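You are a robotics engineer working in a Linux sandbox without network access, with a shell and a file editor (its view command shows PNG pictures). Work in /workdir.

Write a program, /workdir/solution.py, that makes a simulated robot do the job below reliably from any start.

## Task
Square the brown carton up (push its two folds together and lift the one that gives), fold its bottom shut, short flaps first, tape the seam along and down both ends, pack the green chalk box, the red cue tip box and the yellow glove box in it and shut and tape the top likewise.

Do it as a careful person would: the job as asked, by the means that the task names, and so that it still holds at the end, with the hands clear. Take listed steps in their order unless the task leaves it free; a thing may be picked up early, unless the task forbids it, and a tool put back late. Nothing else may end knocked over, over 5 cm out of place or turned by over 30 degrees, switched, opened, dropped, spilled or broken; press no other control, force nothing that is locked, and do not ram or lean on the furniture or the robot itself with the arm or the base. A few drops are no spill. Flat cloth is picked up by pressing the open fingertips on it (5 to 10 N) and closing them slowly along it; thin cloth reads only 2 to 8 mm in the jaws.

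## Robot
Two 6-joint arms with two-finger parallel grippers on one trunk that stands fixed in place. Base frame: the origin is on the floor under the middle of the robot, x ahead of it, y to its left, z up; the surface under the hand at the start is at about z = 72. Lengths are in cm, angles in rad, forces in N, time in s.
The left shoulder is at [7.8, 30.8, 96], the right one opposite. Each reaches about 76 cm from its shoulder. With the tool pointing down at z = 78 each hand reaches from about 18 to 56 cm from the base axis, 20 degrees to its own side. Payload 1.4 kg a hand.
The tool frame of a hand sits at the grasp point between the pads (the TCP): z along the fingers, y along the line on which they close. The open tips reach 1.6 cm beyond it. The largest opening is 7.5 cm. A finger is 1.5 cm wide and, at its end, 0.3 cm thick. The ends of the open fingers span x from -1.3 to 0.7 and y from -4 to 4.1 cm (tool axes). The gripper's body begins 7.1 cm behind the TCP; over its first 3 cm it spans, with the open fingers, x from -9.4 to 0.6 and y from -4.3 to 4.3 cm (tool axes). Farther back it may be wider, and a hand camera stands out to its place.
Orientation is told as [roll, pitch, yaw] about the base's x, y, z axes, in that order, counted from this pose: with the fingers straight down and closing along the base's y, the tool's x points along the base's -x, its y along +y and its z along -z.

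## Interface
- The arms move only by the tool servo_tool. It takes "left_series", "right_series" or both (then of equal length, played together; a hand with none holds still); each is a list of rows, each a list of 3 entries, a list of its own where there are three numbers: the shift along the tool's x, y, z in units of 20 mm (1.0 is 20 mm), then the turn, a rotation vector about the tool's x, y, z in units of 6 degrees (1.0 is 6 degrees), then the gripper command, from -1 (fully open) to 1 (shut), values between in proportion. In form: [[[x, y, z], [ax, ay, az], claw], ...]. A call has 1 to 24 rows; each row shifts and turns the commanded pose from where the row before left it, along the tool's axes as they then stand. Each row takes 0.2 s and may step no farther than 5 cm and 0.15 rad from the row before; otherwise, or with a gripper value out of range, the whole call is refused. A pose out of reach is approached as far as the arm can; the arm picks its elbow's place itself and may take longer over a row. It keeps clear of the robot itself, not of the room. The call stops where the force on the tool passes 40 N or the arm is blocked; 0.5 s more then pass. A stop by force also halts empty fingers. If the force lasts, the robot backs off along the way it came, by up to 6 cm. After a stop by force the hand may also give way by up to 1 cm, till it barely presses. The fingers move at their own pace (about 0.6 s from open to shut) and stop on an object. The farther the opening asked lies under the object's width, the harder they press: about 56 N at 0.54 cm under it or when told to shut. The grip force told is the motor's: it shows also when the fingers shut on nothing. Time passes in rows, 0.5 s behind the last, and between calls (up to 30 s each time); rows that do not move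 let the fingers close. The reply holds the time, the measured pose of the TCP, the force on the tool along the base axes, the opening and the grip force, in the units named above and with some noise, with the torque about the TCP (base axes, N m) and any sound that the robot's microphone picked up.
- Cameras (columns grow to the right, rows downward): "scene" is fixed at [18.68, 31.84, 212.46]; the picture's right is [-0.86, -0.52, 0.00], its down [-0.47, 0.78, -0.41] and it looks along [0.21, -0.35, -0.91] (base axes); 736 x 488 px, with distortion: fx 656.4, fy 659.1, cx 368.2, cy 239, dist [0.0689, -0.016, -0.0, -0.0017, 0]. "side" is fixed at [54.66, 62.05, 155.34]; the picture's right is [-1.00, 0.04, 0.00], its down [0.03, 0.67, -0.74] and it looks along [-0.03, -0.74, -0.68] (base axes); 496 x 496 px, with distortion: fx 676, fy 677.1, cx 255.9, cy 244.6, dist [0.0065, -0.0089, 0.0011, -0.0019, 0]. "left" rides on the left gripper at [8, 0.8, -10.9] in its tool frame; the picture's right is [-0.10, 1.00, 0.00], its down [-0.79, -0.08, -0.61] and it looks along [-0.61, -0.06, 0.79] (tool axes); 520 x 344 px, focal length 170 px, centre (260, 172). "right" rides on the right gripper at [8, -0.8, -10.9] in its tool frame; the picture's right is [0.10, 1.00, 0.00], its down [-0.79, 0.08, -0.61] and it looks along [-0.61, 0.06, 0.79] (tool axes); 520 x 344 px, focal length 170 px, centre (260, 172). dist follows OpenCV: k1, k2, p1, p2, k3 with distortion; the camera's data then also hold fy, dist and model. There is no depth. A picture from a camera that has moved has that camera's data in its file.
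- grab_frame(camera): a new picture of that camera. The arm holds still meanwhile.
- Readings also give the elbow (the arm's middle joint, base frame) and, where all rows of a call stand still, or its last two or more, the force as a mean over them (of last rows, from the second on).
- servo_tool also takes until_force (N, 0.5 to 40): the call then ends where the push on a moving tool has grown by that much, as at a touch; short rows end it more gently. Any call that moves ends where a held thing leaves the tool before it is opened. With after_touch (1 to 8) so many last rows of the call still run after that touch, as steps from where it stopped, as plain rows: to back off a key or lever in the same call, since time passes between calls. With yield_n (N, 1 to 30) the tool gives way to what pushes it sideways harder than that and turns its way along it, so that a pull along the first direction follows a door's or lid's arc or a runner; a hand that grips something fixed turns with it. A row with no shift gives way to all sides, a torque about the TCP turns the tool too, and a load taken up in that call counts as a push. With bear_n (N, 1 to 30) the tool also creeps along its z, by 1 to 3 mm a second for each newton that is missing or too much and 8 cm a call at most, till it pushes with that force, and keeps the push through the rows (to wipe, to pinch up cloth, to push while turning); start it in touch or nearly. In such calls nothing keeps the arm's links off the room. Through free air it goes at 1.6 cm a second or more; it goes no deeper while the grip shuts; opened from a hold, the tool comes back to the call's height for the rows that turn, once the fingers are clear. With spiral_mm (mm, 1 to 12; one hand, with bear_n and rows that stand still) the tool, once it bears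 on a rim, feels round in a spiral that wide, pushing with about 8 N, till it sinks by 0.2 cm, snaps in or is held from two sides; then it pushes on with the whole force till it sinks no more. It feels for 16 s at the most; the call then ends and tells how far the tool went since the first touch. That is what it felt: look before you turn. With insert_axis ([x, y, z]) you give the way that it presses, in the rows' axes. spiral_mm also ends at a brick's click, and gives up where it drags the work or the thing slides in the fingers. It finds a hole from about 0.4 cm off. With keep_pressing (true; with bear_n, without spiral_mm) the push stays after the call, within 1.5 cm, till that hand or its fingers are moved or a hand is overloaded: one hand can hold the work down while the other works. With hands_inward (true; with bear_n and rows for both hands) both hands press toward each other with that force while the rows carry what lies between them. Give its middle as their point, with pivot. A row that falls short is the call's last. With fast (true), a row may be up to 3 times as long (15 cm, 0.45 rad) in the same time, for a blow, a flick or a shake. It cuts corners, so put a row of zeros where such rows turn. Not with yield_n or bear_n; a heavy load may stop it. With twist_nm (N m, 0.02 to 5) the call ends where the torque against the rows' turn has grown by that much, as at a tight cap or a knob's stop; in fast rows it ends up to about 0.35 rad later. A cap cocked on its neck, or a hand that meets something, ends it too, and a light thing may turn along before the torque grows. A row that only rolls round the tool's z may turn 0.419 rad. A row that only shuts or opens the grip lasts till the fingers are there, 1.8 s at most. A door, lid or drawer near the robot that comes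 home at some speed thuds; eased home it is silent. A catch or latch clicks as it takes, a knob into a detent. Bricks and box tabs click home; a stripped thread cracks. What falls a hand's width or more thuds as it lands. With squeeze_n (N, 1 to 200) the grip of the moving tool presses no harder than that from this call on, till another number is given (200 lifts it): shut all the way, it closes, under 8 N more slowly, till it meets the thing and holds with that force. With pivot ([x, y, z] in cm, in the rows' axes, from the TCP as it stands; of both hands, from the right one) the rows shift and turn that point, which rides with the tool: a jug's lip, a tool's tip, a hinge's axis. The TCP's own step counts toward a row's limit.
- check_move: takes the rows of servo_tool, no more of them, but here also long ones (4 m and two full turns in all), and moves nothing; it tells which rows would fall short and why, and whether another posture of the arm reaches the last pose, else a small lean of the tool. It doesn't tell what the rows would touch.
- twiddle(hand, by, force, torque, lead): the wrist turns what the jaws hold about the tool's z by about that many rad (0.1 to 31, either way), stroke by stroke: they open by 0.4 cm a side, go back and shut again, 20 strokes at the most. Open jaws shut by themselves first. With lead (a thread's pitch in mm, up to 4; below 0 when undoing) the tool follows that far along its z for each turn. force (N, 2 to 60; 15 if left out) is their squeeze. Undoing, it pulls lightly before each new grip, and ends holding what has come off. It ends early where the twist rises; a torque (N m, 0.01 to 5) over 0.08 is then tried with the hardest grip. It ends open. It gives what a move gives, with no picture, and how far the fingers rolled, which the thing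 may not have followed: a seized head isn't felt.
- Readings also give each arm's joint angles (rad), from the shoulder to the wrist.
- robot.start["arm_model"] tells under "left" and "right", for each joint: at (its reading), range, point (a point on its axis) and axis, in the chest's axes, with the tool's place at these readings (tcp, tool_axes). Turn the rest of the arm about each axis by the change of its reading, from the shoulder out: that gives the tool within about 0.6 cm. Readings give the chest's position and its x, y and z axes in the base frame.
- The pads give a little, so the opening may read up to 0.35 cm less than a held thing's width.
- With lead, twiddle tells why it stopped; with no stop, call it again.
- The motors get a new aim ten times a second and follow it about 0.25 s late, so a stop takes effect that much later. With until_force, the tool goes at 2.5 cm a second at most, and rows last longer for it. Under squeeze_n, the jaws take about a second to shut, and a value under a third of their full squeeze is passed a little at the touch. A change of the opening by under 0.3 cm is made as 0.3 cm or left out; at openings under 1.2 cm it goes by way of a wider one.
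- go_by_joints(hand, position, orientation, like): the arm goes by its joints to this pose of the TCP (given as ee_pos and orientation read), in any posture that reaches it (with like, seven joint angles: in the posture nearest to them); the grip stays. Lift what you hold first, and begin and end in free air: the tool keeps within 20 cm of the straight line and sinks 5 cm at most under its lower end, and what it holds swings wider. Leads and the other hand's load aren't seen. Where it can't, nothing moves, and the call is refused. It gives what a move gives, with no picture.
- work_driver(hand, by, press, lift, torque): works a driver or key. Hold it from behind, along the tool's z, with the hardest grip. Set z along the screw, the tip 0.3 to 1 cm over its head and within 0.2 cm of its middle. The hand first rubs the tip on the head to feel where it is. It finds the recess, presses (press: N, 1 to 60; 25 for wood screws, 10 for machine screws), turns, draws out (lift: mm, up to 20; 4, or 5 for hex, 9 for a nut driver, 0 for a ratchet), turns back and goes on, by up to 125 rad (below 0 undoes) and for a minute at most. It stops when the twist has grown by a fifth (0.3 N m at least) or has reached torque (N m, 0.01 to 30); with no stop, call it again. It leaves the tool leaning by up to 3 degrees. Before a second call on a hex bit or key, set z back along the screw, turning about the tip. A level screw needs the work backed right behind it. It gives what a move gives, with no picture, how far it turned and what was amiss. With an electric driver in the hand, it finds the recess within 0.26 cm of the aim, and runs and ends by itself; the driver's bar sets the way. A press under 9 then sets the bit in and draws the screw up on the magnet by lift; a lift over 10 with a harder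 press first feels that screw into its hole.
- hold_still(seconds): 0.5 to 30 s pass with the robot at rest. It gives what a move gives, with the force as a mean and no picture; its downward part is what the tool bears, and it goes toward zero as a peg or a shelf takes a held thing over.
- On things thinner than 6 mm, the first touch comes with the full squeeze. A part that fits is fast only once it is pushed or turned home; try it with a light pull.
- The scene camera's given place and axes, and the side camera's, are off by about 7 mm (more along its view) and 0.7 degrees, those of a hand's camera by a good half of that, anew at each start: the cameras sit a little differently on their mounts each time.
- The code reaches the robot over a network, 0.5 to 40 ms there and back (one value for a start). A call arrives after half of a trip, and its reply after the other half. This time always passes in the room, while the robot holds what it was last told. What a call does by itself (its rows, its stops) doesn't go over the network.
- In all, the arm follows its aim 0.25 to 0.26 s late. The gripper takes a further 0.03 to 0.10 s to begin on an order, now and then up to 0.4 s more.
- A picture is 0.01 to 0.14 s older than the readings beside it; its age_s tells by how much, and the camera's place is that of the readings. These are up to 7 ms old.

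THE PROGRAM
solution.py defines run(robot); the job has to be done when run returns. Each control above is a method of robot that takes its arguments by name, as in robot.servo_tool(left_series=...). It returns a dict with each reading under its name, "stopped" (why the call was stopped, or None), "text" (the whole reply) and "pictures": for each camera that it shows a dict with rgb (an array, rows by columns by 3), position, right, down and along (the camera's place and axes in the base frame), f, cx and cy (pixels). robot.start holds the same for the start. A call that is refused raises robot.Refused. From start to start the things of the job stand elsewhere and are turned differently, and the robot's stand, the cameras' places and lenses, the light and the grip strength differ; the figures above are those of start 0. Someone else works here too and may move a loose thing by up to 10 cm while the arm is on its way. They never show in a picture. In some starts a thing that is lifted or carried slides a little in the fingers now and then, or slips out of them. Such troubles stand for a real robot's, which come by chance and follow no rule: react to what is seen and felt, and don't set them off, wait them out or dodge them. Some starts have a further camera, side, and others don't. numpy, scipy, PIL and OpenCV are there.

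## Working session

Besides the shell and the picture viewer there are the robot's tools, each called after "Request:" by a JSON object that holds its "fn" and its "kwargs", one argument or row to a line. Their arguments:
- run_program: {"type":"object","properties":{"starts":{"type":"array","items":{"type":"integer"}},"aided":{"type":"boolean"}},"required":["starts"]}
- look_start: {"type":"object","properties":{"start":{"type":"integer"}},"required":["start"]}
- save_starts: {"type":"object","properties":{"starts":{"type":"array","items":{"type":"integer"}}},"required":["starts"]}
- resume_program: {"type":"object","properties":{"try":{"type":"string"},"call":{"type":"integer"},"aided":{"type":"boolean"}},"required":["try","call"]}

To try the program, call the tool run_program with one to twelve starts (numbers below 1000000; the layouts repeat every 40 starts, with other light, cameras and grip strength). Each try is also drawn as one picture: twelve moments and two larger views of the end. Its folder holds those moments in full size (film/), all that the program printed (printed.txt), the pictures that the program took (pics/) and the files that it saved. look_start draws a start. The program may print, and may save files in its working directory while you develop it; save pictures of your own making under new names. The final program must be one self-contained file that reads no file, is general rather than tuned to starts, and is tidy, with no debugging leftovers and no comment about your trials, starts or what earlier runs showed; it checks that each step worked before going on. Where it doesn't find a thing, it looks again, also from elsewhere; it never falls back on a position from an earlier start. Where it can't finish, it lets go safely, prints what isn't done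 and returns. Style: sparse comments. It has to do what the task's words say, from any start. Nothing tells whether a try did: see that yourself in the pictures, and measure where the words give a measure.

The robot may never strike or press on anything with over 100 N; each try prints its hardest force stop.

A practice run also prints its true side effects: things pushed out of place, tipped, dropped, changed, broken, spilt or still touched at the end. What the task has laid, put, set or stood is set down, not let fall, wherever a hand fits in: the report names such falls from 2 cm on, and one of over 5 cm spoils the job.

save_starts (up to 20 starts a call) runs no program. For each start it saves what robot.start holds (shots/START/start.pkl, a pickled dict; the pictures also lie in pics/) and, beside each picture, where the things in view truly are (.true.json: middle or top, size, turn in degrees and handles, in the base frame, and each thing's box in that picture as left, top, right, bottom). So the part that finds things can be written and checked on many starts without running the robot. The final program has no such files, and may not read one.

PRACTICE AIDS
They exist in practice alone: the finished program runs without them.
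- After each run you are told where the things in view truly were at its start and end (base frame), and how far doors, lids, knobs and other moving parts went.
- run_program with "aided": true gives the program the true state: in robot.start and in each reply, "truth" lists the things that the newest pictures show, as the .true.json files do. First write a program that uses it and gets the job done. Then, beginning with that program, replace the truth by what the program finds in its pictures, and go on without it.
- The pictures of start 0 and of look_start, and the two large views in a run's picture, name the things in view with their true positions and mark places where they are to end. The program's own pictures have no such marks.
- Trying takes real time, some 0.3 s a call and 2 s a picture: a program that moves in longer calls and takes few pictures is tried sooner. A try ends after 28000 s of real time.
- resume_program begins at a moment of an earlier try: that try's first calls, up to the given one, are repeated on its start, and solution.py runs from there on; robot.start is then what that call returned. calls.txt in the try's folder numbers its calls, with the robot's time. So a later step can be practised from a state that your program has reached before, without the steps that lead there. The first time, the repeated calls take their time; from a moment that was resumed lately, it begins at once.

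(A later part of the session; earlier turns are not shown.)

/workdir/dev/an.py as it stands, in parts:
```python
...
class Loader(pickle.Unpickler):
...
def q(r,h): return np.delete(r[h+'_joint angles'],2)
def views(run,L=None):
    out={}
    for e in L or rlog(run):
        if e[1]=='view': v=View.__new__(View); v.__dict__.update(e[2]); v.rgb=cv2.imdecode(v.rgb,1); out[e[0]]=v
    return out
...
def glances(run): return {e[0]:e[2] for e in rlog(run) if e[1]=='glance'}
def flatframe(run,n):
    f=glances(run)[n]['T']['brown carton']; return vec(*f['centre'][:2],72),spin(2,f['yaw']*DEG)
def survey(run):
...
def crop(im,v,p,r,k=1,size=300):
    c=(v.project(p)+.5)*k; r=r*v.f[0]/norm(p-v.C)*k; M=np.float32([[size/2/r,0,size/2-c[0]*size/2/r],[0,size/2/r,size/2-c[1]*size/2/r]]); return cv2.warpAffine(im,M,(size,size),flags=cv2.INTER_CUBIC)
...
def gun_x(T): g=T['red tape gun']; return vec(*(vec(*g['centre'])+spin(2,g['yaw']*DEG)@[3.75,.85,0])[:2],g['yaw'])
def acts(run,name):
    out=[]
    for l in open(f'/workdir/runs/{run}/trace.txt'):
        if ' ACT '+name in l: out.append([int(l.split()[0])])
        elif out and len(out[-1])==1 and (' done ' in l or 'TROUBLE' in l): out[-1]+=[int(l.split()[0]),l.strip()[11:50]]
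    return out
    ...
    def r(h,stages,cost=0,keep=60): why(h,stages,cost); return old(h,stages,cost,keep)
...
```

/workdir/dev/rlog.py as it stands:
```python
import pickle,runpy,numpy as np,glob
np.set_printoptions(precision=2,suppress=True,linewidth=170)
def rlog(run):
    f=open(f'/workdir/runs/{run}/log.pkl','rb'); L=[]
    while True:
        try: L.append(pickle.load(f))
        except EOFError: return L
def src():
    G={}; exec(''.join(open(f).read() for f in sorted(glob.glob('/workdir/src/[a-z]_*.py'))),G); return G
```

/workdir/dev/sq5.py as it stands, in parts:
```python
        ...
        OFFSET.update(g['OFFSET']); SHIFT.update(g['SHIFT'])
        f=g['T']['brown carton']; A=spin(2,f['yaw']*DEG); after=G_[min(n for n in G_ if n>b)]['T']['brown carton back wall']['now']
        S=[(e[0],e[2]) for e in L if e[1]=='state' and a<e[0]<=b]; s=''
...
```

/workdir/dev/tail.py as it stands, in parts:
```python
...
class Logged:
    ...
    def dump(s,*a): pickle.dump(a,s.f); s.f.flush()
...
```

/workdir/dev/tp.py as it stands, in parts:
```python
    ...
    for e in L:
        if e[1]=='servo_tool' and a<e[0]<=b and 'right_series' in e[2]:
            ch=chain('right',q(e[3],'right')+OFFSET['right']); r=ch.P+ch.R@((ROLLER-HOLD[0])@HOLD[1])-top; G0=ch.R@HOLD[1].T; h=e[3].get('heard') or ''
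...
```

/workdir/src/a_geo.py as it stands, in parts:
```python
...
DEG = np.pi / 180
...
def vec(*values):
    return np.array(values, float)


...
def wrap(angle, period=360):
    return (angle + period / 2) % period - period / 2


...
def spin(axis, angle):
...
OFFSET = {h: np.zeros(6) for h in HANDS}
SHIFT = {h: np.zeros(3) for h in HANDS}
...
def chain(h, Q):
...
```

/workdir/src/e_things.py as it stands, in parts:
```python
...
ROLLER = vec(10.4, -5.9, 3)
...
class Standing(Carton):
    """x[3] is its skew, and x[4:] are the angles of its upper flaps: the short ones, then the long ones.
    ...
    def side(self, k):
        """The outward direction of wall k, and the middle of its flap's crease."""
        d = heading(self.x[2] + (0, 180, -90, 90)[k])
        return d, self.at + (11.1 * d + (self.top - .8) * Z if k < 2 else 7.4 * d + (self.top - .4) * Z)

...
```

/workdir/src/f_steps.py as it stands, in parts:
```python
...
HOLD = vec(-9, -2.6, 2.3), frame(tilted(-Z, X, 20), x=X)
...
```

View /workdir/v/a.jpg

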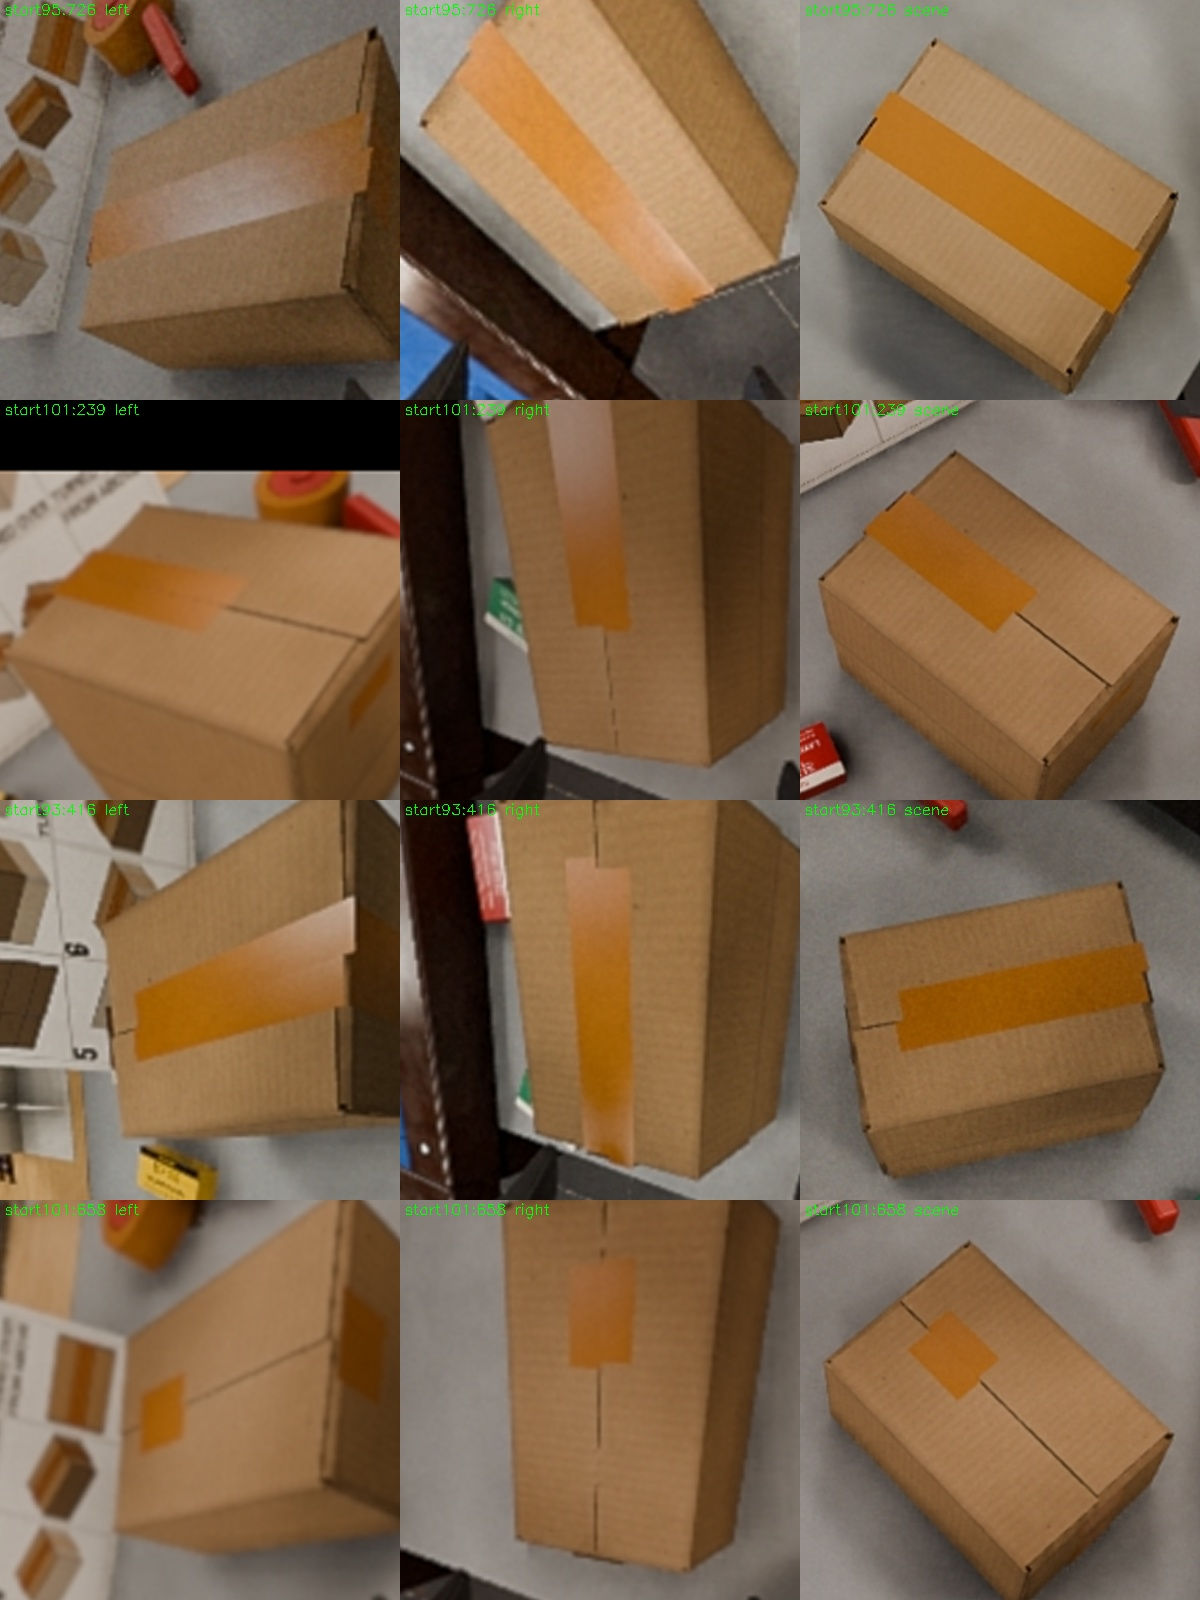

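```bash
cd /workdir; cat > /tmp/g1.py <<'E'
from an import *
for run in sys.argv[1:]:
  L=rlog(run); G_=glances(run); C={e[0]:e for e in L if e[1] not in('view','glance','state')}
  for a,b,how in acts(run,'taping'):
    n=max(n for n in G_ if n<=a); g=G_[n]; OFFSET.update(g['OFFSET']); SHIFT.update(g['SHIFT'])
    T=g['T']['red tape gun']
    m=max(k for k in C if k<=n and 'right_joint angles' in C[k][3]); ch=chain('right',q(C[m][3],'right')+OFFSET['right'])
    GR=ch.R@HOLD[1].T; GP=ch.P-GR@HOLD[0]
    cen=(vec(*T['centre'])-GP)@GR
    # glance before the taking
    t=[x for x in acts(run,'taking') if x[0]<a][-1]; n2=max(n for n in G_ if n<=t[0]); g2=G_[n2]; err=g2['d']['x']-gun_x(g2['T']); e2=np.r_[err[:2]@spin(2,g2['d']['x'][2]*DEG)[:2,:2],err[2]]
    print(run[9:],a,'age',n-T['call'],'centre in gun axes',cen-[-3.75,-.85,2.9],'tilt',T['tilt'],'yaw',T['yaw'],'model tilt %.0f'%(np.arccos(GR[2,2])/DEG),'w%.2f'%C[m][3]['right_opening'],'seeerr',e2,'gun',np.round(g2['d']['x']))
print(T)
E
dev/py /tmp/g1.py $(ls runs | grep '^105_')
```

```text
100 310 age 0 centre in gun axes [ 0.8  -0.24  0.44] tilt 89 yaw -49.0 model tilt 90 w2.18 seeerr [ 0.15 -0.32 -0.33] gun [  25.  -43. -118.]
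100 358 age 0 centre in gun axes [ 0.71 -0.09  0.56] tilt 89 yaw -48.0 model tilt 91 w2.18 seeerr [ 0.12 -0.28 -0.06] gun [  25.  -44. -118.]
100 653 age 0 centre in gun axes [0.73 0.05 0.6 ] tilt 89 yaw -46.0 model tilt 90 w2.18 seeerr [ 0.25 -0.37  0.15] gun [  26.  -44. -118.]
101 239 age 0 centre in gun axes [0.33 0.07 0.31] tilt 93 yaw -6.0 model tilt 90 w2.18 seeerr [-0.59  0.14 -0.05] gun [ 38. -42. -62.]
101 286 age 0 centre in gun axes [0.43 0.1  0.68] tilt 90 yaw -28.0 model tilt 90 w2.18 seeerr [-0.57  0.19 -0.06] gun [ 39. -42. -61.]
101 658 age 0 centre in gun axes [ 0.38 -0.07 -0.13] tilt 93 yaw -10.0 model tilt 90 w2.18 seeerr [-0.57  0.2  -0.32] gun [ 40. -42. -61.]
101 705 age 0 centre in gun axes [0.28 0.32 0.6 ] tilt 91 yaw -32.0 model tilt 90 w2.18 seeerr [-0.49  0.16 -0.78] gun [ 41. -43. -62.]
84 338 age 0 centre in gun axes [ 0.06 -0.47 -0.12] tilt 91 yaw -27.0 model tilt 90 w2.18 seeerr [ 0.04 -0.01  0.11] gun [ 36. -45. -64.]
88 334 age 0 centre in gun axes [ 0.21 -0.28  0.54] tilt 90 yaw -24.0 model tilt 90 w2.18 seeerr [-0.09  0.26  0.46] gun [ 33. -42. -80.]
88 667 age 0 centre in gun axes [ 0.43 -0.37  0.63] tilt 90 yaw -37.0 model tilt 91 w2.18 seeerr [-0.12  0.18  0.38] gun [ 34. -42. -80.]
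93 416 age 0 centre in gun axes [ 0.53 -0.14  0.56] tilt 89 yaw -45.0 model tilt 90 w2.18 seeerr [-0.24 -0.4   0.42] gun [ 26. -42. -95.]
93 464 age 0 centre in gun axes [0.62 0.01 0.49] tilt 89 yaw -44.0 model tilt 90 w2.18 seeerr [-0.12 -0.48 -0.42] gun [ 27. -42. -95.]
93 795 age 0 centre in gun axes [ 0.35 -0.37  0.24] tilt 90 yaw -41.0 model tilt 91 w2.18 seeerr [-0.19 -0.57  0.03] gun [ 27. -42. -96.]
95 402 age 0 centre in gun axes [ 0.44 -0.52  0.42] tilt 90 yaw -41.0 model tilt 91 w2.19 seeerr [-0.28  0.17 -0.36] gun [  33.  -51. -104.]
95 456 age 0 centre in gun axes [ 0.35 -0.42  0.35] tilt 89 yaw -40.0 model tilt 90 w2.19 seeerr [-0.16  0.2   0.09] gun [  33.  -51. -104.]
95 726 age 0 centre in gun axes [ 0.27 -0.27  0.49] tilt 90 yaw -48.0 model tilt 90 w2.19 seeerr [ 0.1   0.11 -0.23] gun [  33.  -52. -102.]
98 286 age 0 centre in gun axes [ 0.6  -0.37  0.34] tilt 94 yaw 1.0 model tilt 90 w2.18 seeerr [-0.03  0.02 -0.16] gun [ 38. -38. -67.]
98 336 age 0 centre in gun axes [-0.47 -0.61 -3.71] tilt 95 yaw 9.0 model tilt 90 w2.17 seeerr [-0.07 -0.01 -0.6 ] gun [ 39. -39. -67.]
99 262 age 0 centre in gun axes [ 0.31 -0.09 -0.12] tilt 90 yaw -30.0 model tilt 91 w2.18 seeerr [ 0.24 -0.4   0.07] gun [ 27. -49. -88.]
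99 801 age 0 centre in gun axes [-0.09 -0.25 -2.95] tilt 90 yaw -36.0 model tilt 90 w2.18 seeerr [ 0.17 -0.43 -0.1 ] gun [ 27. -49. -87.]
99 851 age 0 centre in gun axes [ 0.3  -0.29 -0.17] tilt 90 yaw -41.0 model tilt 90 w2.18 seeerr [ 0.16 -0.46 -0.09] gun [ 28. -51. -86.]
{'name': 'red tape gun', 'centre': [56.3, -11.9, 97.9], 'size': [30.7, 12.5, 5.8], 'yaw': -41.0, 'tilt': 90, 'foot_top_z': [82.1, 113.8], 'handles': [[54.4, -10.2, 107.1]], 'call': 851}
```

```bash
cd /workdir; cat > /tmp/g2.py <<'E'
from an import *
for run in sys.argv[1:]:
  L=rlog(run); G_=glances(run); C={e[0]:e for e in L if e[1] not in('view','glance','state')}
  for a,b,how in acts(run,'taping'):
    n=max(n for n in G_ if n<=a); g=G_[n]; OFFSET.update(g['OFFSET']); SHIFT.update(g['SHIFT'])
    T=g['T']['red tape gun']; c=Standing(g['d']['x'],g['d'].get('upright',False)); u,v=c.side(0)[0],c.side(2)[0]; top=c.at+c.top*Z
    f,bk=g['T']['brown carton'],g['T']['brown carton back wall']; mid=(vec(*f['centre'])+bk['centre'])/2; dy=wrap(f['yaw']-c.x[2],180)
    m=max(k for k in C if k<=n and 'right_joint angles' in C[k][3]); ch=chain('right',q(C[m][3],'right')+OFFSET['right'])
    GR=ch.R@HOLD[1].T; GP=ch.P-GR@HOLD[0]
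    cen=(vec(*T['centre'])-GP)@GR-[-3.75,-.85,2.9]; tl=T['tilt']-np.arccos(GR[2,2])/DEG
    own=-cen[2]+14.15*np.sin(tl*DEG); car=(c.at-mid)@v; s=''
    for e in L:
        if e[1]=='servo_tool' and a<e[0]<=b and 'right_series' in e[2]:
            ch=chain('right',q(e[3],'right')+OFFSET['right']); r=ch.P+ch.R@((ROLLER-HOLD[0])@HOLD[1])-top; h=e[3].get('heard') or ''
            if r@u<15: s+=' %.0f:%.1f%s'%(r@u,r@v+own+car+r@u*np.sin(dy*DEG),h.replace('rip','r').replace(', ','').replace('snap','S'))
    print(run[9:],a,'gun%.1f car%.1f yaw%.1f|'%(own,car,dy),s)
E
dev/py /tmp/g2.py $(ls runs | grep '^105_\|^103_')
```

```text
81 240 gun-0.2 car0.1 yaw1.2|  -12:-0.0r -12:-0.0r -7:0.0 -6:-0.3r -5:-0.1r 4:0.5rrr 13:-0.5rrr 13:-0.2r 13:0.0S
81 550 gun-0.2 car0.1 yaw0.6|  -12:0.2r -7:0.3r -5:-0.0r -4:-0.2 4:0.6rrrr 14:-0.6rr 13:-0.5r 13:-0.1rS
82 486 gun0.3 car-0.1 yaw0.9|  -12:-0.3r -12:-0.4 -12:-0.1 -9:0.2r -7:-0.2r -5:-0.2r 3:0.3rrr 13:-0.5rr 12:-0.1r 13:-0.1S
83 261 gun-0.3 car-0.1 yaw1.3|  -13:-0.3r -12:0.0r -12:0.0 -8:-0.3r -6:-0.8r -4:-0.6r 5:0.9rrrr 13:-0.1rr 12:-0.2r 13:-0.1rS
83 518 gun-0.2 car-0.2 yaw0.0|  -12:0.1r -10:0.2r -8:-1.0r -4:-0.9r 5:0.5rrr 14:-0.6rr 12:-1.0r 13:-0.5S
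89 373 gun-0.4 car0.3 yaw0.7|  -12:-0.1r -12:-0.0 -7:-0.0r -6:-0.3r -4:-0.4r 4:0.6rrr 14:-0.3rr 12:-0.3 13:0.0rS
89 743 gun-0.1 car0.4 yaw0.6|  -12:0.2r -12:0.5 -10:0.6r -8:-0.5r -4:0.1r 4:1.0rrrr 13:-0.2rr 12:-0.0r 13:-0.0rS
90 317 gun-0.5 car0.3 yaw-0.3|  -12:0.1r -12:-0.0 -10:0.5r -8:-0.2r -4:0.1r 4:0.6rrr 14:-0.8rrr 13:-0.3r 13:0.1S
90 684 gun-0.1 car0.3 yaw-0.1|  -12:0.8r -12:1.1 -7:0.8r -5:0.4r -4:0.3r 4:1.1rrr 14:-0.1rr 12:0.0r 13:0.1S
91 489 gun-0.0 car0.4 yaw0.4|  -12:0.1r -12:0.1 -11:0.2r -7:0.5r -5:0.0r -4:0.2 4:0.8rrr 14:0.2rr 13:0.3r 13:0.6S
92 333 gun-0.4 car0.1 yaw0.3|  -12:-0.2r -12:-0.3 -12:-0.3 -11:0.2 -8:-0.4rr -4:-0.4r 4:0.2rrrr 13:-0.7rrr 12:-0.2r 13:0.0S
92 619 gun-0.2 car0.1 yaw0.1|  -12:0.3r -12:0.5 -8:0.5r -6:-0.3r -5:-0.3r 4:0.2rrr 13:-0.6rr 12:-0.2r 13:-0.1S
100 310 gun-0.8 car-0.1 yaw-0.3|  -12:-0.6r -12:-0.7 -12:-0.7 -11:-0.3r -6:-0.5 -5:-0.8Sr -4:-0.9 4:-0.3rrr 14:-1.1rrr 13:-0.5r 13:-0.3S
100 358 gun-0.9 car-0.1 yaw-0.5|  -12:-0.6r -12:-0.7 -12:-0.7 -10:-0.3r -8:-1.1r -4:-0.9r 4:-0.4rrrr 14:-1.4rrr 13:-1.1r 13:-0.8S
100 653 gun-1.0 car-0.1 yaw-0.1|  -12:-0.7r -12:-0.7 -11:-0.3 -8:-0.3r -6:-0.8r -4:-0.9r 4:-0.5rrr 14:-1.4rr 13:-0.9r 13:-0.9rS
101 239 gun0.4 car0.4 yaw0.0|  -12:0.9r -12:0.8 -11:1.2r -7:1.2 -5:0.9r -4:0.7 4:1.6rrr 14:0.5S 12:0.7r 13:0.9S
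101 286 gun-0.7 car0.4 yaw-0.2|  -12:0.0r -12:0.1r -11:0.3 -6:0.2r -5:-0.3r -4:-0.3 4:0.3rrrrr 14:-0.7rr 12:-0.3r 13:-0.2S
101 658 gun0.9 car0.5 yaw-0.2|  -12:1.8 -12:1.7 -8:2.1 -6:1.5r -4:1.4r 4:2.2r 14:0.9S 13:1.2r 13:1.5S
101 705 gun-0.3 car0.4 yaw-1.0|  -12:0.7r -12:0.7 -11:0.8r -7:0.3r -5:0.2 -5:0.1r 4:0.6rrr 13:-1.0rr 12:-0.5r 13:-0.2S
84 338 gun0.4 car0.0 yaw1.0|  -12:0.2rr -12:0.2r -11:0.2 -6:0.2r -5:0.1r -4:0.0 4:0.8rrrr 14:-0.1rr 12:0.4r 13:0.5S
88 334 gun-0.5 car0.6 yaw0.0|  -12:0.2r -12:0.3r -12:0.3 -10:0.5 -8:-0.0r -5:-0.1r 3:0.7rrr 13:-0.0rrr 13:0.3r 13:0.6S
88 667 gun-0.8 car0.7 yaw-0.2|  -12:0.2r -12:0.6 -7:0.4r -6:-0.1r -5:-0.2r 4:0.5rr 13:-0.7rrr 12:-0.2r 13:-0.2rS
93 416 gun-0.9 car0.0 yaw1.1|  -12:-1.0r -12:-1.1 -12:-1.0 -8:-0.5 -6:-0.9Sr -5:-0.8 4:-0.1rrrr 13:-1.1rr 12:-0.6 13:-0.5rS
93 464 gun-0.8 car0.1 yaw0.9|  -13:-0.9r -13:-0.9 -12:-0.7 -7:-0.5r -6:-0.8r -4:-0.9r 4:-0.3rrr 14:-1.0rr 12:-0.8 12:-0.6rS
93 795 gun-0.4 car0.0 yaw0.4|  -12:-0.2r -12:-0.2 -12:0.2r -7:-0.2 -6:-0.5r -5:-0.4r 3:0.5rrr 13:-0.8rrr 12:-0.3r 13:-0.3S
95 402 gun-0.6 car0.1 yaw0.4|  -12:-0.4r -12:-0.4 -12:-0.4r -12:-0.4 -7:-0.3 -5:-0.6Sr -4:-0.5 4:0.1rrrr 14:-0.5rrr 13:-0.4r 13:0.1S
95 456 gun-0.6 car0.1 yaw-0.2|  -12:-0.2r -12:-0.3 -12:-0.2r -11:-0.1 -6:-0.2r -5:-0.3r -4:-0.4 4:0.1rrrr 14:-0.6rr 13:-0.8r 13:-0.5S
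95 726 gun-0.6 car0.1 yaw-0.1|  -12:-0.0r -12:0.1r -8:0.1 -6:-0.3r -4:-0.4r 4:0.5rrrr 14:-0.8rr 12:-0.7r 13:-0.5S
98 286 gun0.5 car0.2 yaw-0.3|  -12:0.8r -12:0.8 -12:0.9 -12:1.1r -10:1.2 -8:0.7rr -4:0.7rr 4:1.6rrr 14:0.0S 13:0.8r 13:1.2S
98 336 gun4.9 car0.2 yaw-0.4|  -12:4.6 -12:4.9 -6:5.0 -5:5.0 -4:4.9 1:3.5 14:4.2 12:4.3 12:4.8
99 262 gun-0.0 car-0.4 yaw0.0|  -12:-0.4r -12:-0.4 -12:-0.2 -6:-0.5r -5:-0.4r -4:-0.4 4:0.5rrr 14:-0.2rr 12:-0.2r 13:0.1S
99 801 gun3.0 car-0.3 yaw0.3|  -12:2.4 -12:2.6 -7:2.8 -5:2.5 -4:2.5 2:2.7 13:1.5 12:2.4 13:2.4
99 851 gun0.2 car-0.3 yaw0.1|  -12:-0.2r -12:-0.1 -7:0.3r -6:-0.1r -5:-0.2r 4:0.7rrrr 14:-0.3rr 12:0.0 13:0.1rS
```

```bash
cd /workdir; cat src/d_fit.py | sed -n 1,181p; cat > /tmp/g3.py <<'E'
from an import *
ims=[]
for arg in sys.argv[1:]:
    run,n=arg.split(':'); n=int(n); L=rlog(run); V=views(run,L); G_=glances(run); g=G_[max(k for k in G_ if k<=n)]
    c=Standing(g['d']['x'],g['d'].get('upright',False)); p=c.at+c.top*Z-14*c.side(0)[0]+8*Z
    for k in sorted(k for k in V if k<=n)[-3:]:
        v=V[k]; im=crop(v.rgb[...,::-1],v,p,22,1,344) if v.camera=='scene' else v.rgb[...,::-1].copy(); ims.append(im)
cv2.imwrite('v/a.jpg',np.vstack([np.hstack(ims[i:i+3]) for i in range(0,len(ims),3)]))
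E
dev/py /tmp/g3.py 105_start101:658 105_start101:705 105_start99:801
```

```text
# ---------------------------------------------------------------- finding things

# Hue (degrees), its tolerance and half the usual saturation.
PAINTS = {'brown': (44.5, 10.5, .19), 'yellow': (22, 12, .2), 'red': (85, 11, .25), 'green': (-63, 22, .14),
          'tape': (40, 12, .5)}
GRID = np.stack(np.meshgrid(np.arange(-5., 95), np.arange(-75., 55), [TABLE], indexing='ij'), -1)[:, :, 0]


class Sight:
    """What the pixels of a view speak for: from -1 (against) to 1 (for), and 0 where something is in the way."""

    def __init__(self, view, white):
        self.view, self.maps, hulls = view, {}, []
        for h, (angles, width, held) in view.arms.items():
            c = chain(h, angles + OFFSET[h])
            body = skin(c, width, held)
            hulls += ([body[norm(body[:, :3] - view.C, axis=1) > 6] + [0, 0, 0, .25], links(c)] if h == view.camera
                      else [body + [0, 0, 0, .6], hull(c)])
        hulls, blocks = np.vstack(hulls), [grown(b, .4) for b in TRUNK]
        rows, columns = view.rgb.shape[:2]
        pixels = np.stack(np.meshgrid(np.arange(1.5, columns, 4), np.arange(1.5, rows, 4)), -1)
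        self.rays = (view.rays(pixels.reshape(-1, 2)) @ view.A.T).reshape(*pixels.shape[:2], 3)
        away = hulls[:, :3] - view.C
        far = norm(away, axis=1)
        wide = np.sqrt(np.maximum(1 - ((hulls[:, 3] + .015 * far) / far) ** 2, 0))
        self.hidden = (self.rays @ unit(away[wide > 0]).T > wide[wide > 0]).any(-1) | (self.depth(blocks) < np.inf)
        r, g, b = np.moveaxis(cv2.GaussianBlur(view.rgb.astype(np.float32), (0, 0), .6) / np.float32(unit(white) * 3 ** .5), -1, 0)
        self.level = (r + g + b) / 3
        self.hue, self.strength = np.arctan2(r - g, g - b) / DEG, np.hypot(r - g, g - b) / (self.level + 10)
        middle = self.depth([block(vec(36, -5, TABLE), 18 * X, 28 * Y, .1 * Z)]) < np.inf
        plain = self.level[self.shown(self.hidden | ~middle) & (self.strength < .08)]
        self.level /= np.percentile(plain, 75) if len(plain) > 200 else white.mean()

    def depth(self, blocks):
        found = np.full(self.rays.shape[:2], np.inf)
        for b in blocks:
            dual = np.linalg.inv(b[1:])
            start, pace = (self.view.C - b[0]) @ dual, self.rays @ dual + 1e-9
            enter, leave = ((-np.sign(pace) - start) / pace).max(-1), ((np.sign(pace) - start) / pace).min(-1)
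            found = np.where(np.maximum(enter, 0) < leave, np.minimum(found, enter), found)
        return found

    def shown(self, hidden):
        return cv2.resize(np.float32(hidden), self.level.shape[::-1]) < .3

    def shows(self, point, radius):
        """How well the surroundings of a point are seen."""
        spots = np.int32(self.view.project(point + radius * heading(np.arange(0, 360, 30))) // 4)
        within = ((spots >= 0) & (spots < self.hidden.shape[::-1])).all(1)
        free = ~self.hidden[spots[within, 1], spots[within, 0]]
        return free.sum() * self.view.f[0] / (norm(point - self.view.C) + 20) * (self.view.A[:, 2] @ (point - self.view.C) > 0)

    def likeness(self, paint):
        if paint == 'table':
            return np.minimum(2 - self.strength / .07, (self.level - .52) / .1)
        if paint == 'dark':
            return (.5 - self.level) / .12
        if paint == 'roll':
            return np.max([self.likeness('tape'), self.likeness('red'), np.minimum(self.likeness('brown'), 0)], 0)
        hue, tolerance, half = PAINTS[paint]
        value = np.minimum(2 * self.strength / half - 2, (tolerance - abs(self.hue - hue)) / 3)
        label = np.minimum(np.maximum(self.level - 1.1, .4 - self.level) / .1 - 1, 0)
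        return np.where(self.strength < .2, np.maximum(value, label), value) if paint in BOXES else value

    def map(self, paint, blocks=(), far=1e3):
        """Blocks nearer than `far` hide what is sought; those behind it may look like it, and so count less."""
        if paint not in self.maps:
            self.maps[paint] = np.clip(self.likeness(paint), -1, 1).astype(np.float32)
        depth = self.depth(blocks)
        votes = self.maps[paint] * self.shown(self.hidden | (depth < far))
        return np.where(self.shown(depth < np.inf), votes, np.minimum(votes, .3 * votes))


def heat(sights, paint, height, blocks=()):
    """The mean vote of the sights over the table's grid, at a height above it."""
    total, count = 0, .5
    for sight in sights:
        where = np.float32(sight.view.project(GRID + height * Z))
        vote = cv2.remap(sight.map(paint, blocks), where, None, cv2.INTER_LINEAR)
        total, count = total + vote, count + (vote != 0)
    return np.float32(total / count)


def peak(votes, size):
    return GRID[np.unravel_index(cv2.blur(votes, (size, size)).argmax(), votes.shape)]


Fit = namedtuple('Fit', 'x fill seen score')


def fit(sights, shape, guess, spread, blocks=(), rounds=22, count=50):
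    """The numbers x for which shape(x), convex polygons by paint, best covers that paint in the sights.

    Also gives the balance of the votes inside the outline, and in how many views' worth it is seen."""
    rng, guess, spread = np.random.default_rng(0), vec(*guess), vec(*spread)
    first = shape(guess[None])
    middle, layers = np.mean([polygons[0].mean((0, 1)) for polygons in first.values()], 0), []
    for sight in sights:
        far = norm(middle - sight.view.C)
        if (middle - sight.view.C) @ sight.view.A[:, 2] > .4 * far:
            layers += [(sight.view, paint, sight.map(paint, blocks, far), far / sight.view.f[0]) for paint in first]

    def cover(corners, votes):
        low = np.clip(corners.min((0, 1)) // 16, 0, votes.shape[::-1])
        part = votes[low[1]:max(corners[..., 1].max() // 16 + 2, 0), low[0]:max(corners[..., 0].max() // 16 + 2, 0)]
        mask = np.zeros(part.shape, np.uint8)
        for polygon in np.int32(corners - 16 * low) if part.size else ():
            cv2.fillConvexPoly(mask, polygon, 1, cv2.LINE_8, 4)
        return part[mask.view(bool)]

    mean, cov = guess, np.diag(spread ** 2)
    for k in range(rounds):
        tries = mean + rng.normal(size=(count * (3 if k < 2 else 1), len(mean))) @ np.linalg.cholesky(cov).T
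        drawn, score = shape(tries), -.3 * (((tries - guess) / spread) ** 2).sum(1)
        for view, paint, votes, scale in layers:
            score += [cover(corners, votes).sum() * scale * .2 for corners in np.int32(16 * view.project(drawn[paint]))]
        best = tries[np.argsort(-score)[:count // 5]]
        step, mean = best - mean, best.mean(0)
        cov = .45 * cov + .55 * (.3 * step.T @ step / len(best) + .7 * np.cov(best.T)) + 1e-6 * np.diag(spread ** 2)
    drawn, total, shown, seen = shape(mean[None]), 0, 1e-6, 0
    for view, paint, votes, scale in layers:
        corners = view.project(drawn[paint][0])
        inside = cover(np.int32(16 * corners), votes)
        total, shown = total + np.sign(inside).sum() * scale, shown + np.count_nonzero(inside) * scale
        seen += np.count_nonzero(inside) / max(cv2.contourArea(cv2.convexHull(np.float32(corners.reshape(-1, 2)))), 1)
    return Fit(mean, total / shown, seen / len(first), score.max())


def posed(x, points):
    """Points of a thing whose first three numbers are its x, y and turn."""
    R = spin(2, x[:, 2] * DEG)
    return np.c_[x[:, :2], np.full(len(x), TABLE)][:, None, None] + points @ np.swapaxes(R, 1, 2)[:, None]


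def faces(middle, size):
    corners = SIGNS[:, 1:] * size / 2 + middle
    return corners[[[1, 3, 7, 5], [0, 1, 3, 2], [4, 5, 7, 6], [0, 1, 5, 4], [2, 3, 7, 6]]]


def disc(middle, radius):
    """A level disc as four-cornered pieces."""
    rim = middle + radius * heading(np.arange(18) * 20)
    return rim[[[i, i + 1, 16 - i, 17 - i] for i in range(8)]]


BOXES = {'green': vec(10.5, 5.4, 2.8), 'red': vec(9, 5, 3), 'yellow': vec(12, 5.6, 3.4)}


def table_corner(sights):
    """The table's near left corner, and the direction that leads away from its front edge."""
    votes = np.max([heat(sights, paint, 0) for paint in ('table', 'brown', 'green', 'yellow')], 0)
    near = (norm(GRID[..., :2] - [42, 8], axis=-1) < 36) & (GRID[..., 0] > 16)
    cells, votes = GRID[near], votes[near]

    def loss(x):
        inside = (cells - [x[0], x[1], TABLE]) @ np.array([heading(x[2]), heading(x[2] - 90)]).T
        return -votes @ (1 + np.tanh(inside)).prod(1)

    x = min((minimize(loss, [45, y, -45], method='Powell') for y in (10, 25)), key=lambda found: found.fun).x
    return vec(x[0], x[1], TABLE), heading(x[2])


def leaflet(points):
    """The blocks of the tent-shaped leaflet, from the spots on its face."""
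    points = points[(points[:, 2] > TABLE + 5) & (points[:, 2] < TABLE + 27) & (norm(points[:, :2], axis=1) < 110)]
    best = 0, None, None
    for angle in np.arange(-90, 0, .5):
        foot = points @ heading(angle) - .364 * (points[:, 2] - TABLE)
        counts, edges = np.histogram(foot, 400, (0, 100))
        counts = np.convolve(counts, np.ones(5), 'same')
        best = max(best, (counts.max(), angle, abs(foot - edges[counts.argmax()]) < .9), key=lambda b: b[0])
    if best[0] < 100:
        return []
    away, along, face = heading(best[1]), heading(best[1] + 90), points[best[2]]
    middle = (np.median(face @ away - .364 * (face[:, 2] - TABLE)) * away + TABLE * Z
              + np.percentile(face @ along, [1.5, 98.5]).mean() * along)
    slope = 13.25 * Z + 4.82 * away
    back = 4 * unit(np.cross(slope, along)) * np.sign(np.cross(slope, along) @ away)
    return [block(middle + slope + back, 22 * along, slope, back), block(middle + 15 * away + 13.25 * Z, 22 * along, 5 * away, 13.25 * Z)]
```

View /workdir/v/a.jpg

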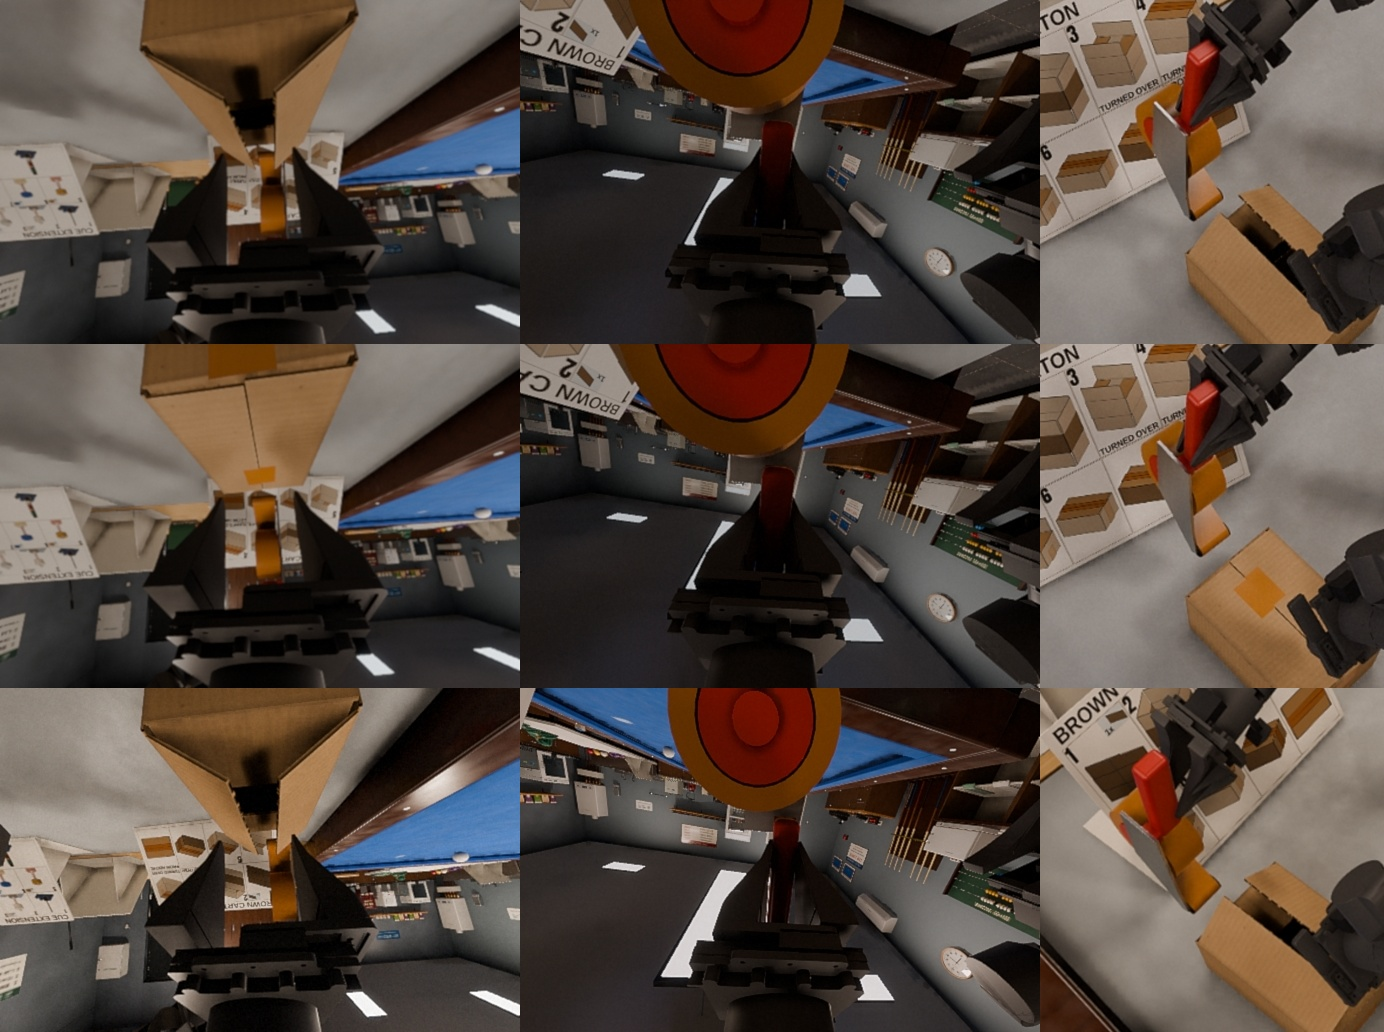

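```bash
cd /workdir; sed -n 1,60p src/c_see.py; cat > /tmp/g4.py <<'E'
from an import *
data=[]
for run in sys.argv[1:]:
  L=rlog(run); G_=glances(run); C={e[0]:e for e in L if e[1] not in('view','glance','state')}; VV={e[0]:e for e in L if e[1]=='view'}
  for a,b,how in acts(run,'taping'):
    n=max(n for n in G_ if n<=a); g=G_[n]; OFFSET.update(g['OFFSET']); SHIFT.update(g['SHIFT'])
    T=g['T']['red tape gun']; c=Standing(g['d']['x'],g['d'].get('upright',False)); u,v=c.side(0)[0],c.side(2)[0]; top=c.at+c.top*Z
    f,bk=g['T']['brown carton'],g['T']['brown carton back wall']; mid=(vec(*f['centre'])+bk['centre'])/2; dy=wrap(f['yaw']-c.x[2],180)
    m=max(k for k in C if k<=n and 'right_joint angles' in C[k][3]); ch=chain('right',q(C[m][3],'right')+OFFSET['right'])
    GR=ch.R@HOLD[1].T; GP=ch.P-GR@HOLD[0]
    cen=(vec(*T['centre'])-GP)@GR-[-3.75,-.85,2.9]; tl=T['tilt']-np.arccos(GR[2,2])/DEG
    own=-cen[2]+14.15*np.sin(tl*DEG); car=(c.at-mid)@v
    data.append(dict(name=run[9:]+':%d'%a,g={k:g[k] for k in('white','OFFSET','SHIFT','d','blocks')},V=[VV[k] for k in sorted(k for k in VV if k<=n)[-3:]],P=ch.P,R=ch.R,own=own,car=car,dy=dy,cen=cen,tl=tl))
pickle.dump(data,open('/tmp/hold.pkl','wb')); print(len(data))
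E
dev/py /tmp/g4.py $(ls runs | grep '^105_\|^103_')
```

```text
# ---------------------------------------------------------------- pictures

SAG = vec(0, .5, .2, 0, 0, 0) * DEG


class View:
    """A picture and the place of its camera."""

    def __init__(self, camera, picture):
        self.camera, self.rgb, self.C = camera, picture['rgb'], vec(*picture['position'])
        self.A = frame(vec(*picture['along']), x=vec(*picture['right']))
        self.f, self.centre = vec(picture['f'], picture.get('fy', picture['f'])), vec(picture['cx'], picture['cy']) - .5
        self.dist = vec(*picture.get('dist', [0] * 5))
        self.told = self.C, self.A

    def project(self, points):
        local = (points - self.C) @ self.A
        flat = local[..., :2] / np.maximum(local[..., 2:], .5)
        r = np.minimum((flat ** 2).sum(-1, keepdims=True), 1)
        flat = flat * (1 + r * (self.dist[0] + r * self.dist[1]) + 2 * flat @ self.dist[[3, 2], None]) + r * self.dist[[3, 2]]
        return np.clip(flat * self.f + self.centre, -8000, 8000)

    def rays(self, pixels):
        flat = cv2.undistortPoints(((pixels - self.centre) / self.f).reshape(-1, 1, 2), np.eye(3), self.dist)[:, 0]
        return unit(np.c_[flat, np.ones(len(flat))])

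    def features(self):
        grey = cv2.resize(cv2.cvtColor(self.rgb, cv2.COLOR_RGB2GRAY), None, fx=2, fy=2, interpolation=cv2.INTER_CUBIC)
        mask = np.full(grey.shape, 255, np.uint8)
        if self.camera in HANDS:
            mask[280:, 220:820] = 0
        spots, looks = cv2.SIFT_create(2500, contrastThreshold=.012).detectAndCompute(grey, mask)
        small = [i for i, spot in enumerate(spots) if spot.size < 16]
        pixels = np.array([spots[i].pt for i in small]) / 2 - .375
        return self.rays(pixels), np.sqrt(looks / looks.sum(1, keepdims=True))[small]


def matches(views):
    """Spots seen in two views: both views' numbers, and the rays to the spot in their cameras' axes."""
    features, found = [view.features() for view in views], []
    for i, (rays, looks) in enumerate(features):
        for j, (others, likes) in enumerate(features[:i]):
            alike = looks @ likes.T
            own, best = np.arange(len(rays)), alike.argmax(1)
            first, mutual = alike[own, best], alike.argmax(0)[best] == own
            alike[own, best] = 0
            good = np.nonzero(mutual & (1 - first < .6 * (1 - alike.max(1))))[0][:150]
            if len(good) >= 8:
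                found.append((np.full(len(good), i), np.full(len(good), j), rays[good], others[best[good]]))
    return [np.concatenate(column) for column in zip(*found)]


def miss(base, a, b):
    """By how much (rad) two rays from cameras that lie `base` apart fail to meet."""
    na, nb = np.cross(base, a), np.cross(base, b)
    return (na * b).sum(1) / np.sqrt((na ** 2).sum(1) + (nb ** 2).sum(1) + 1e-9)


class Eyes:
33
```

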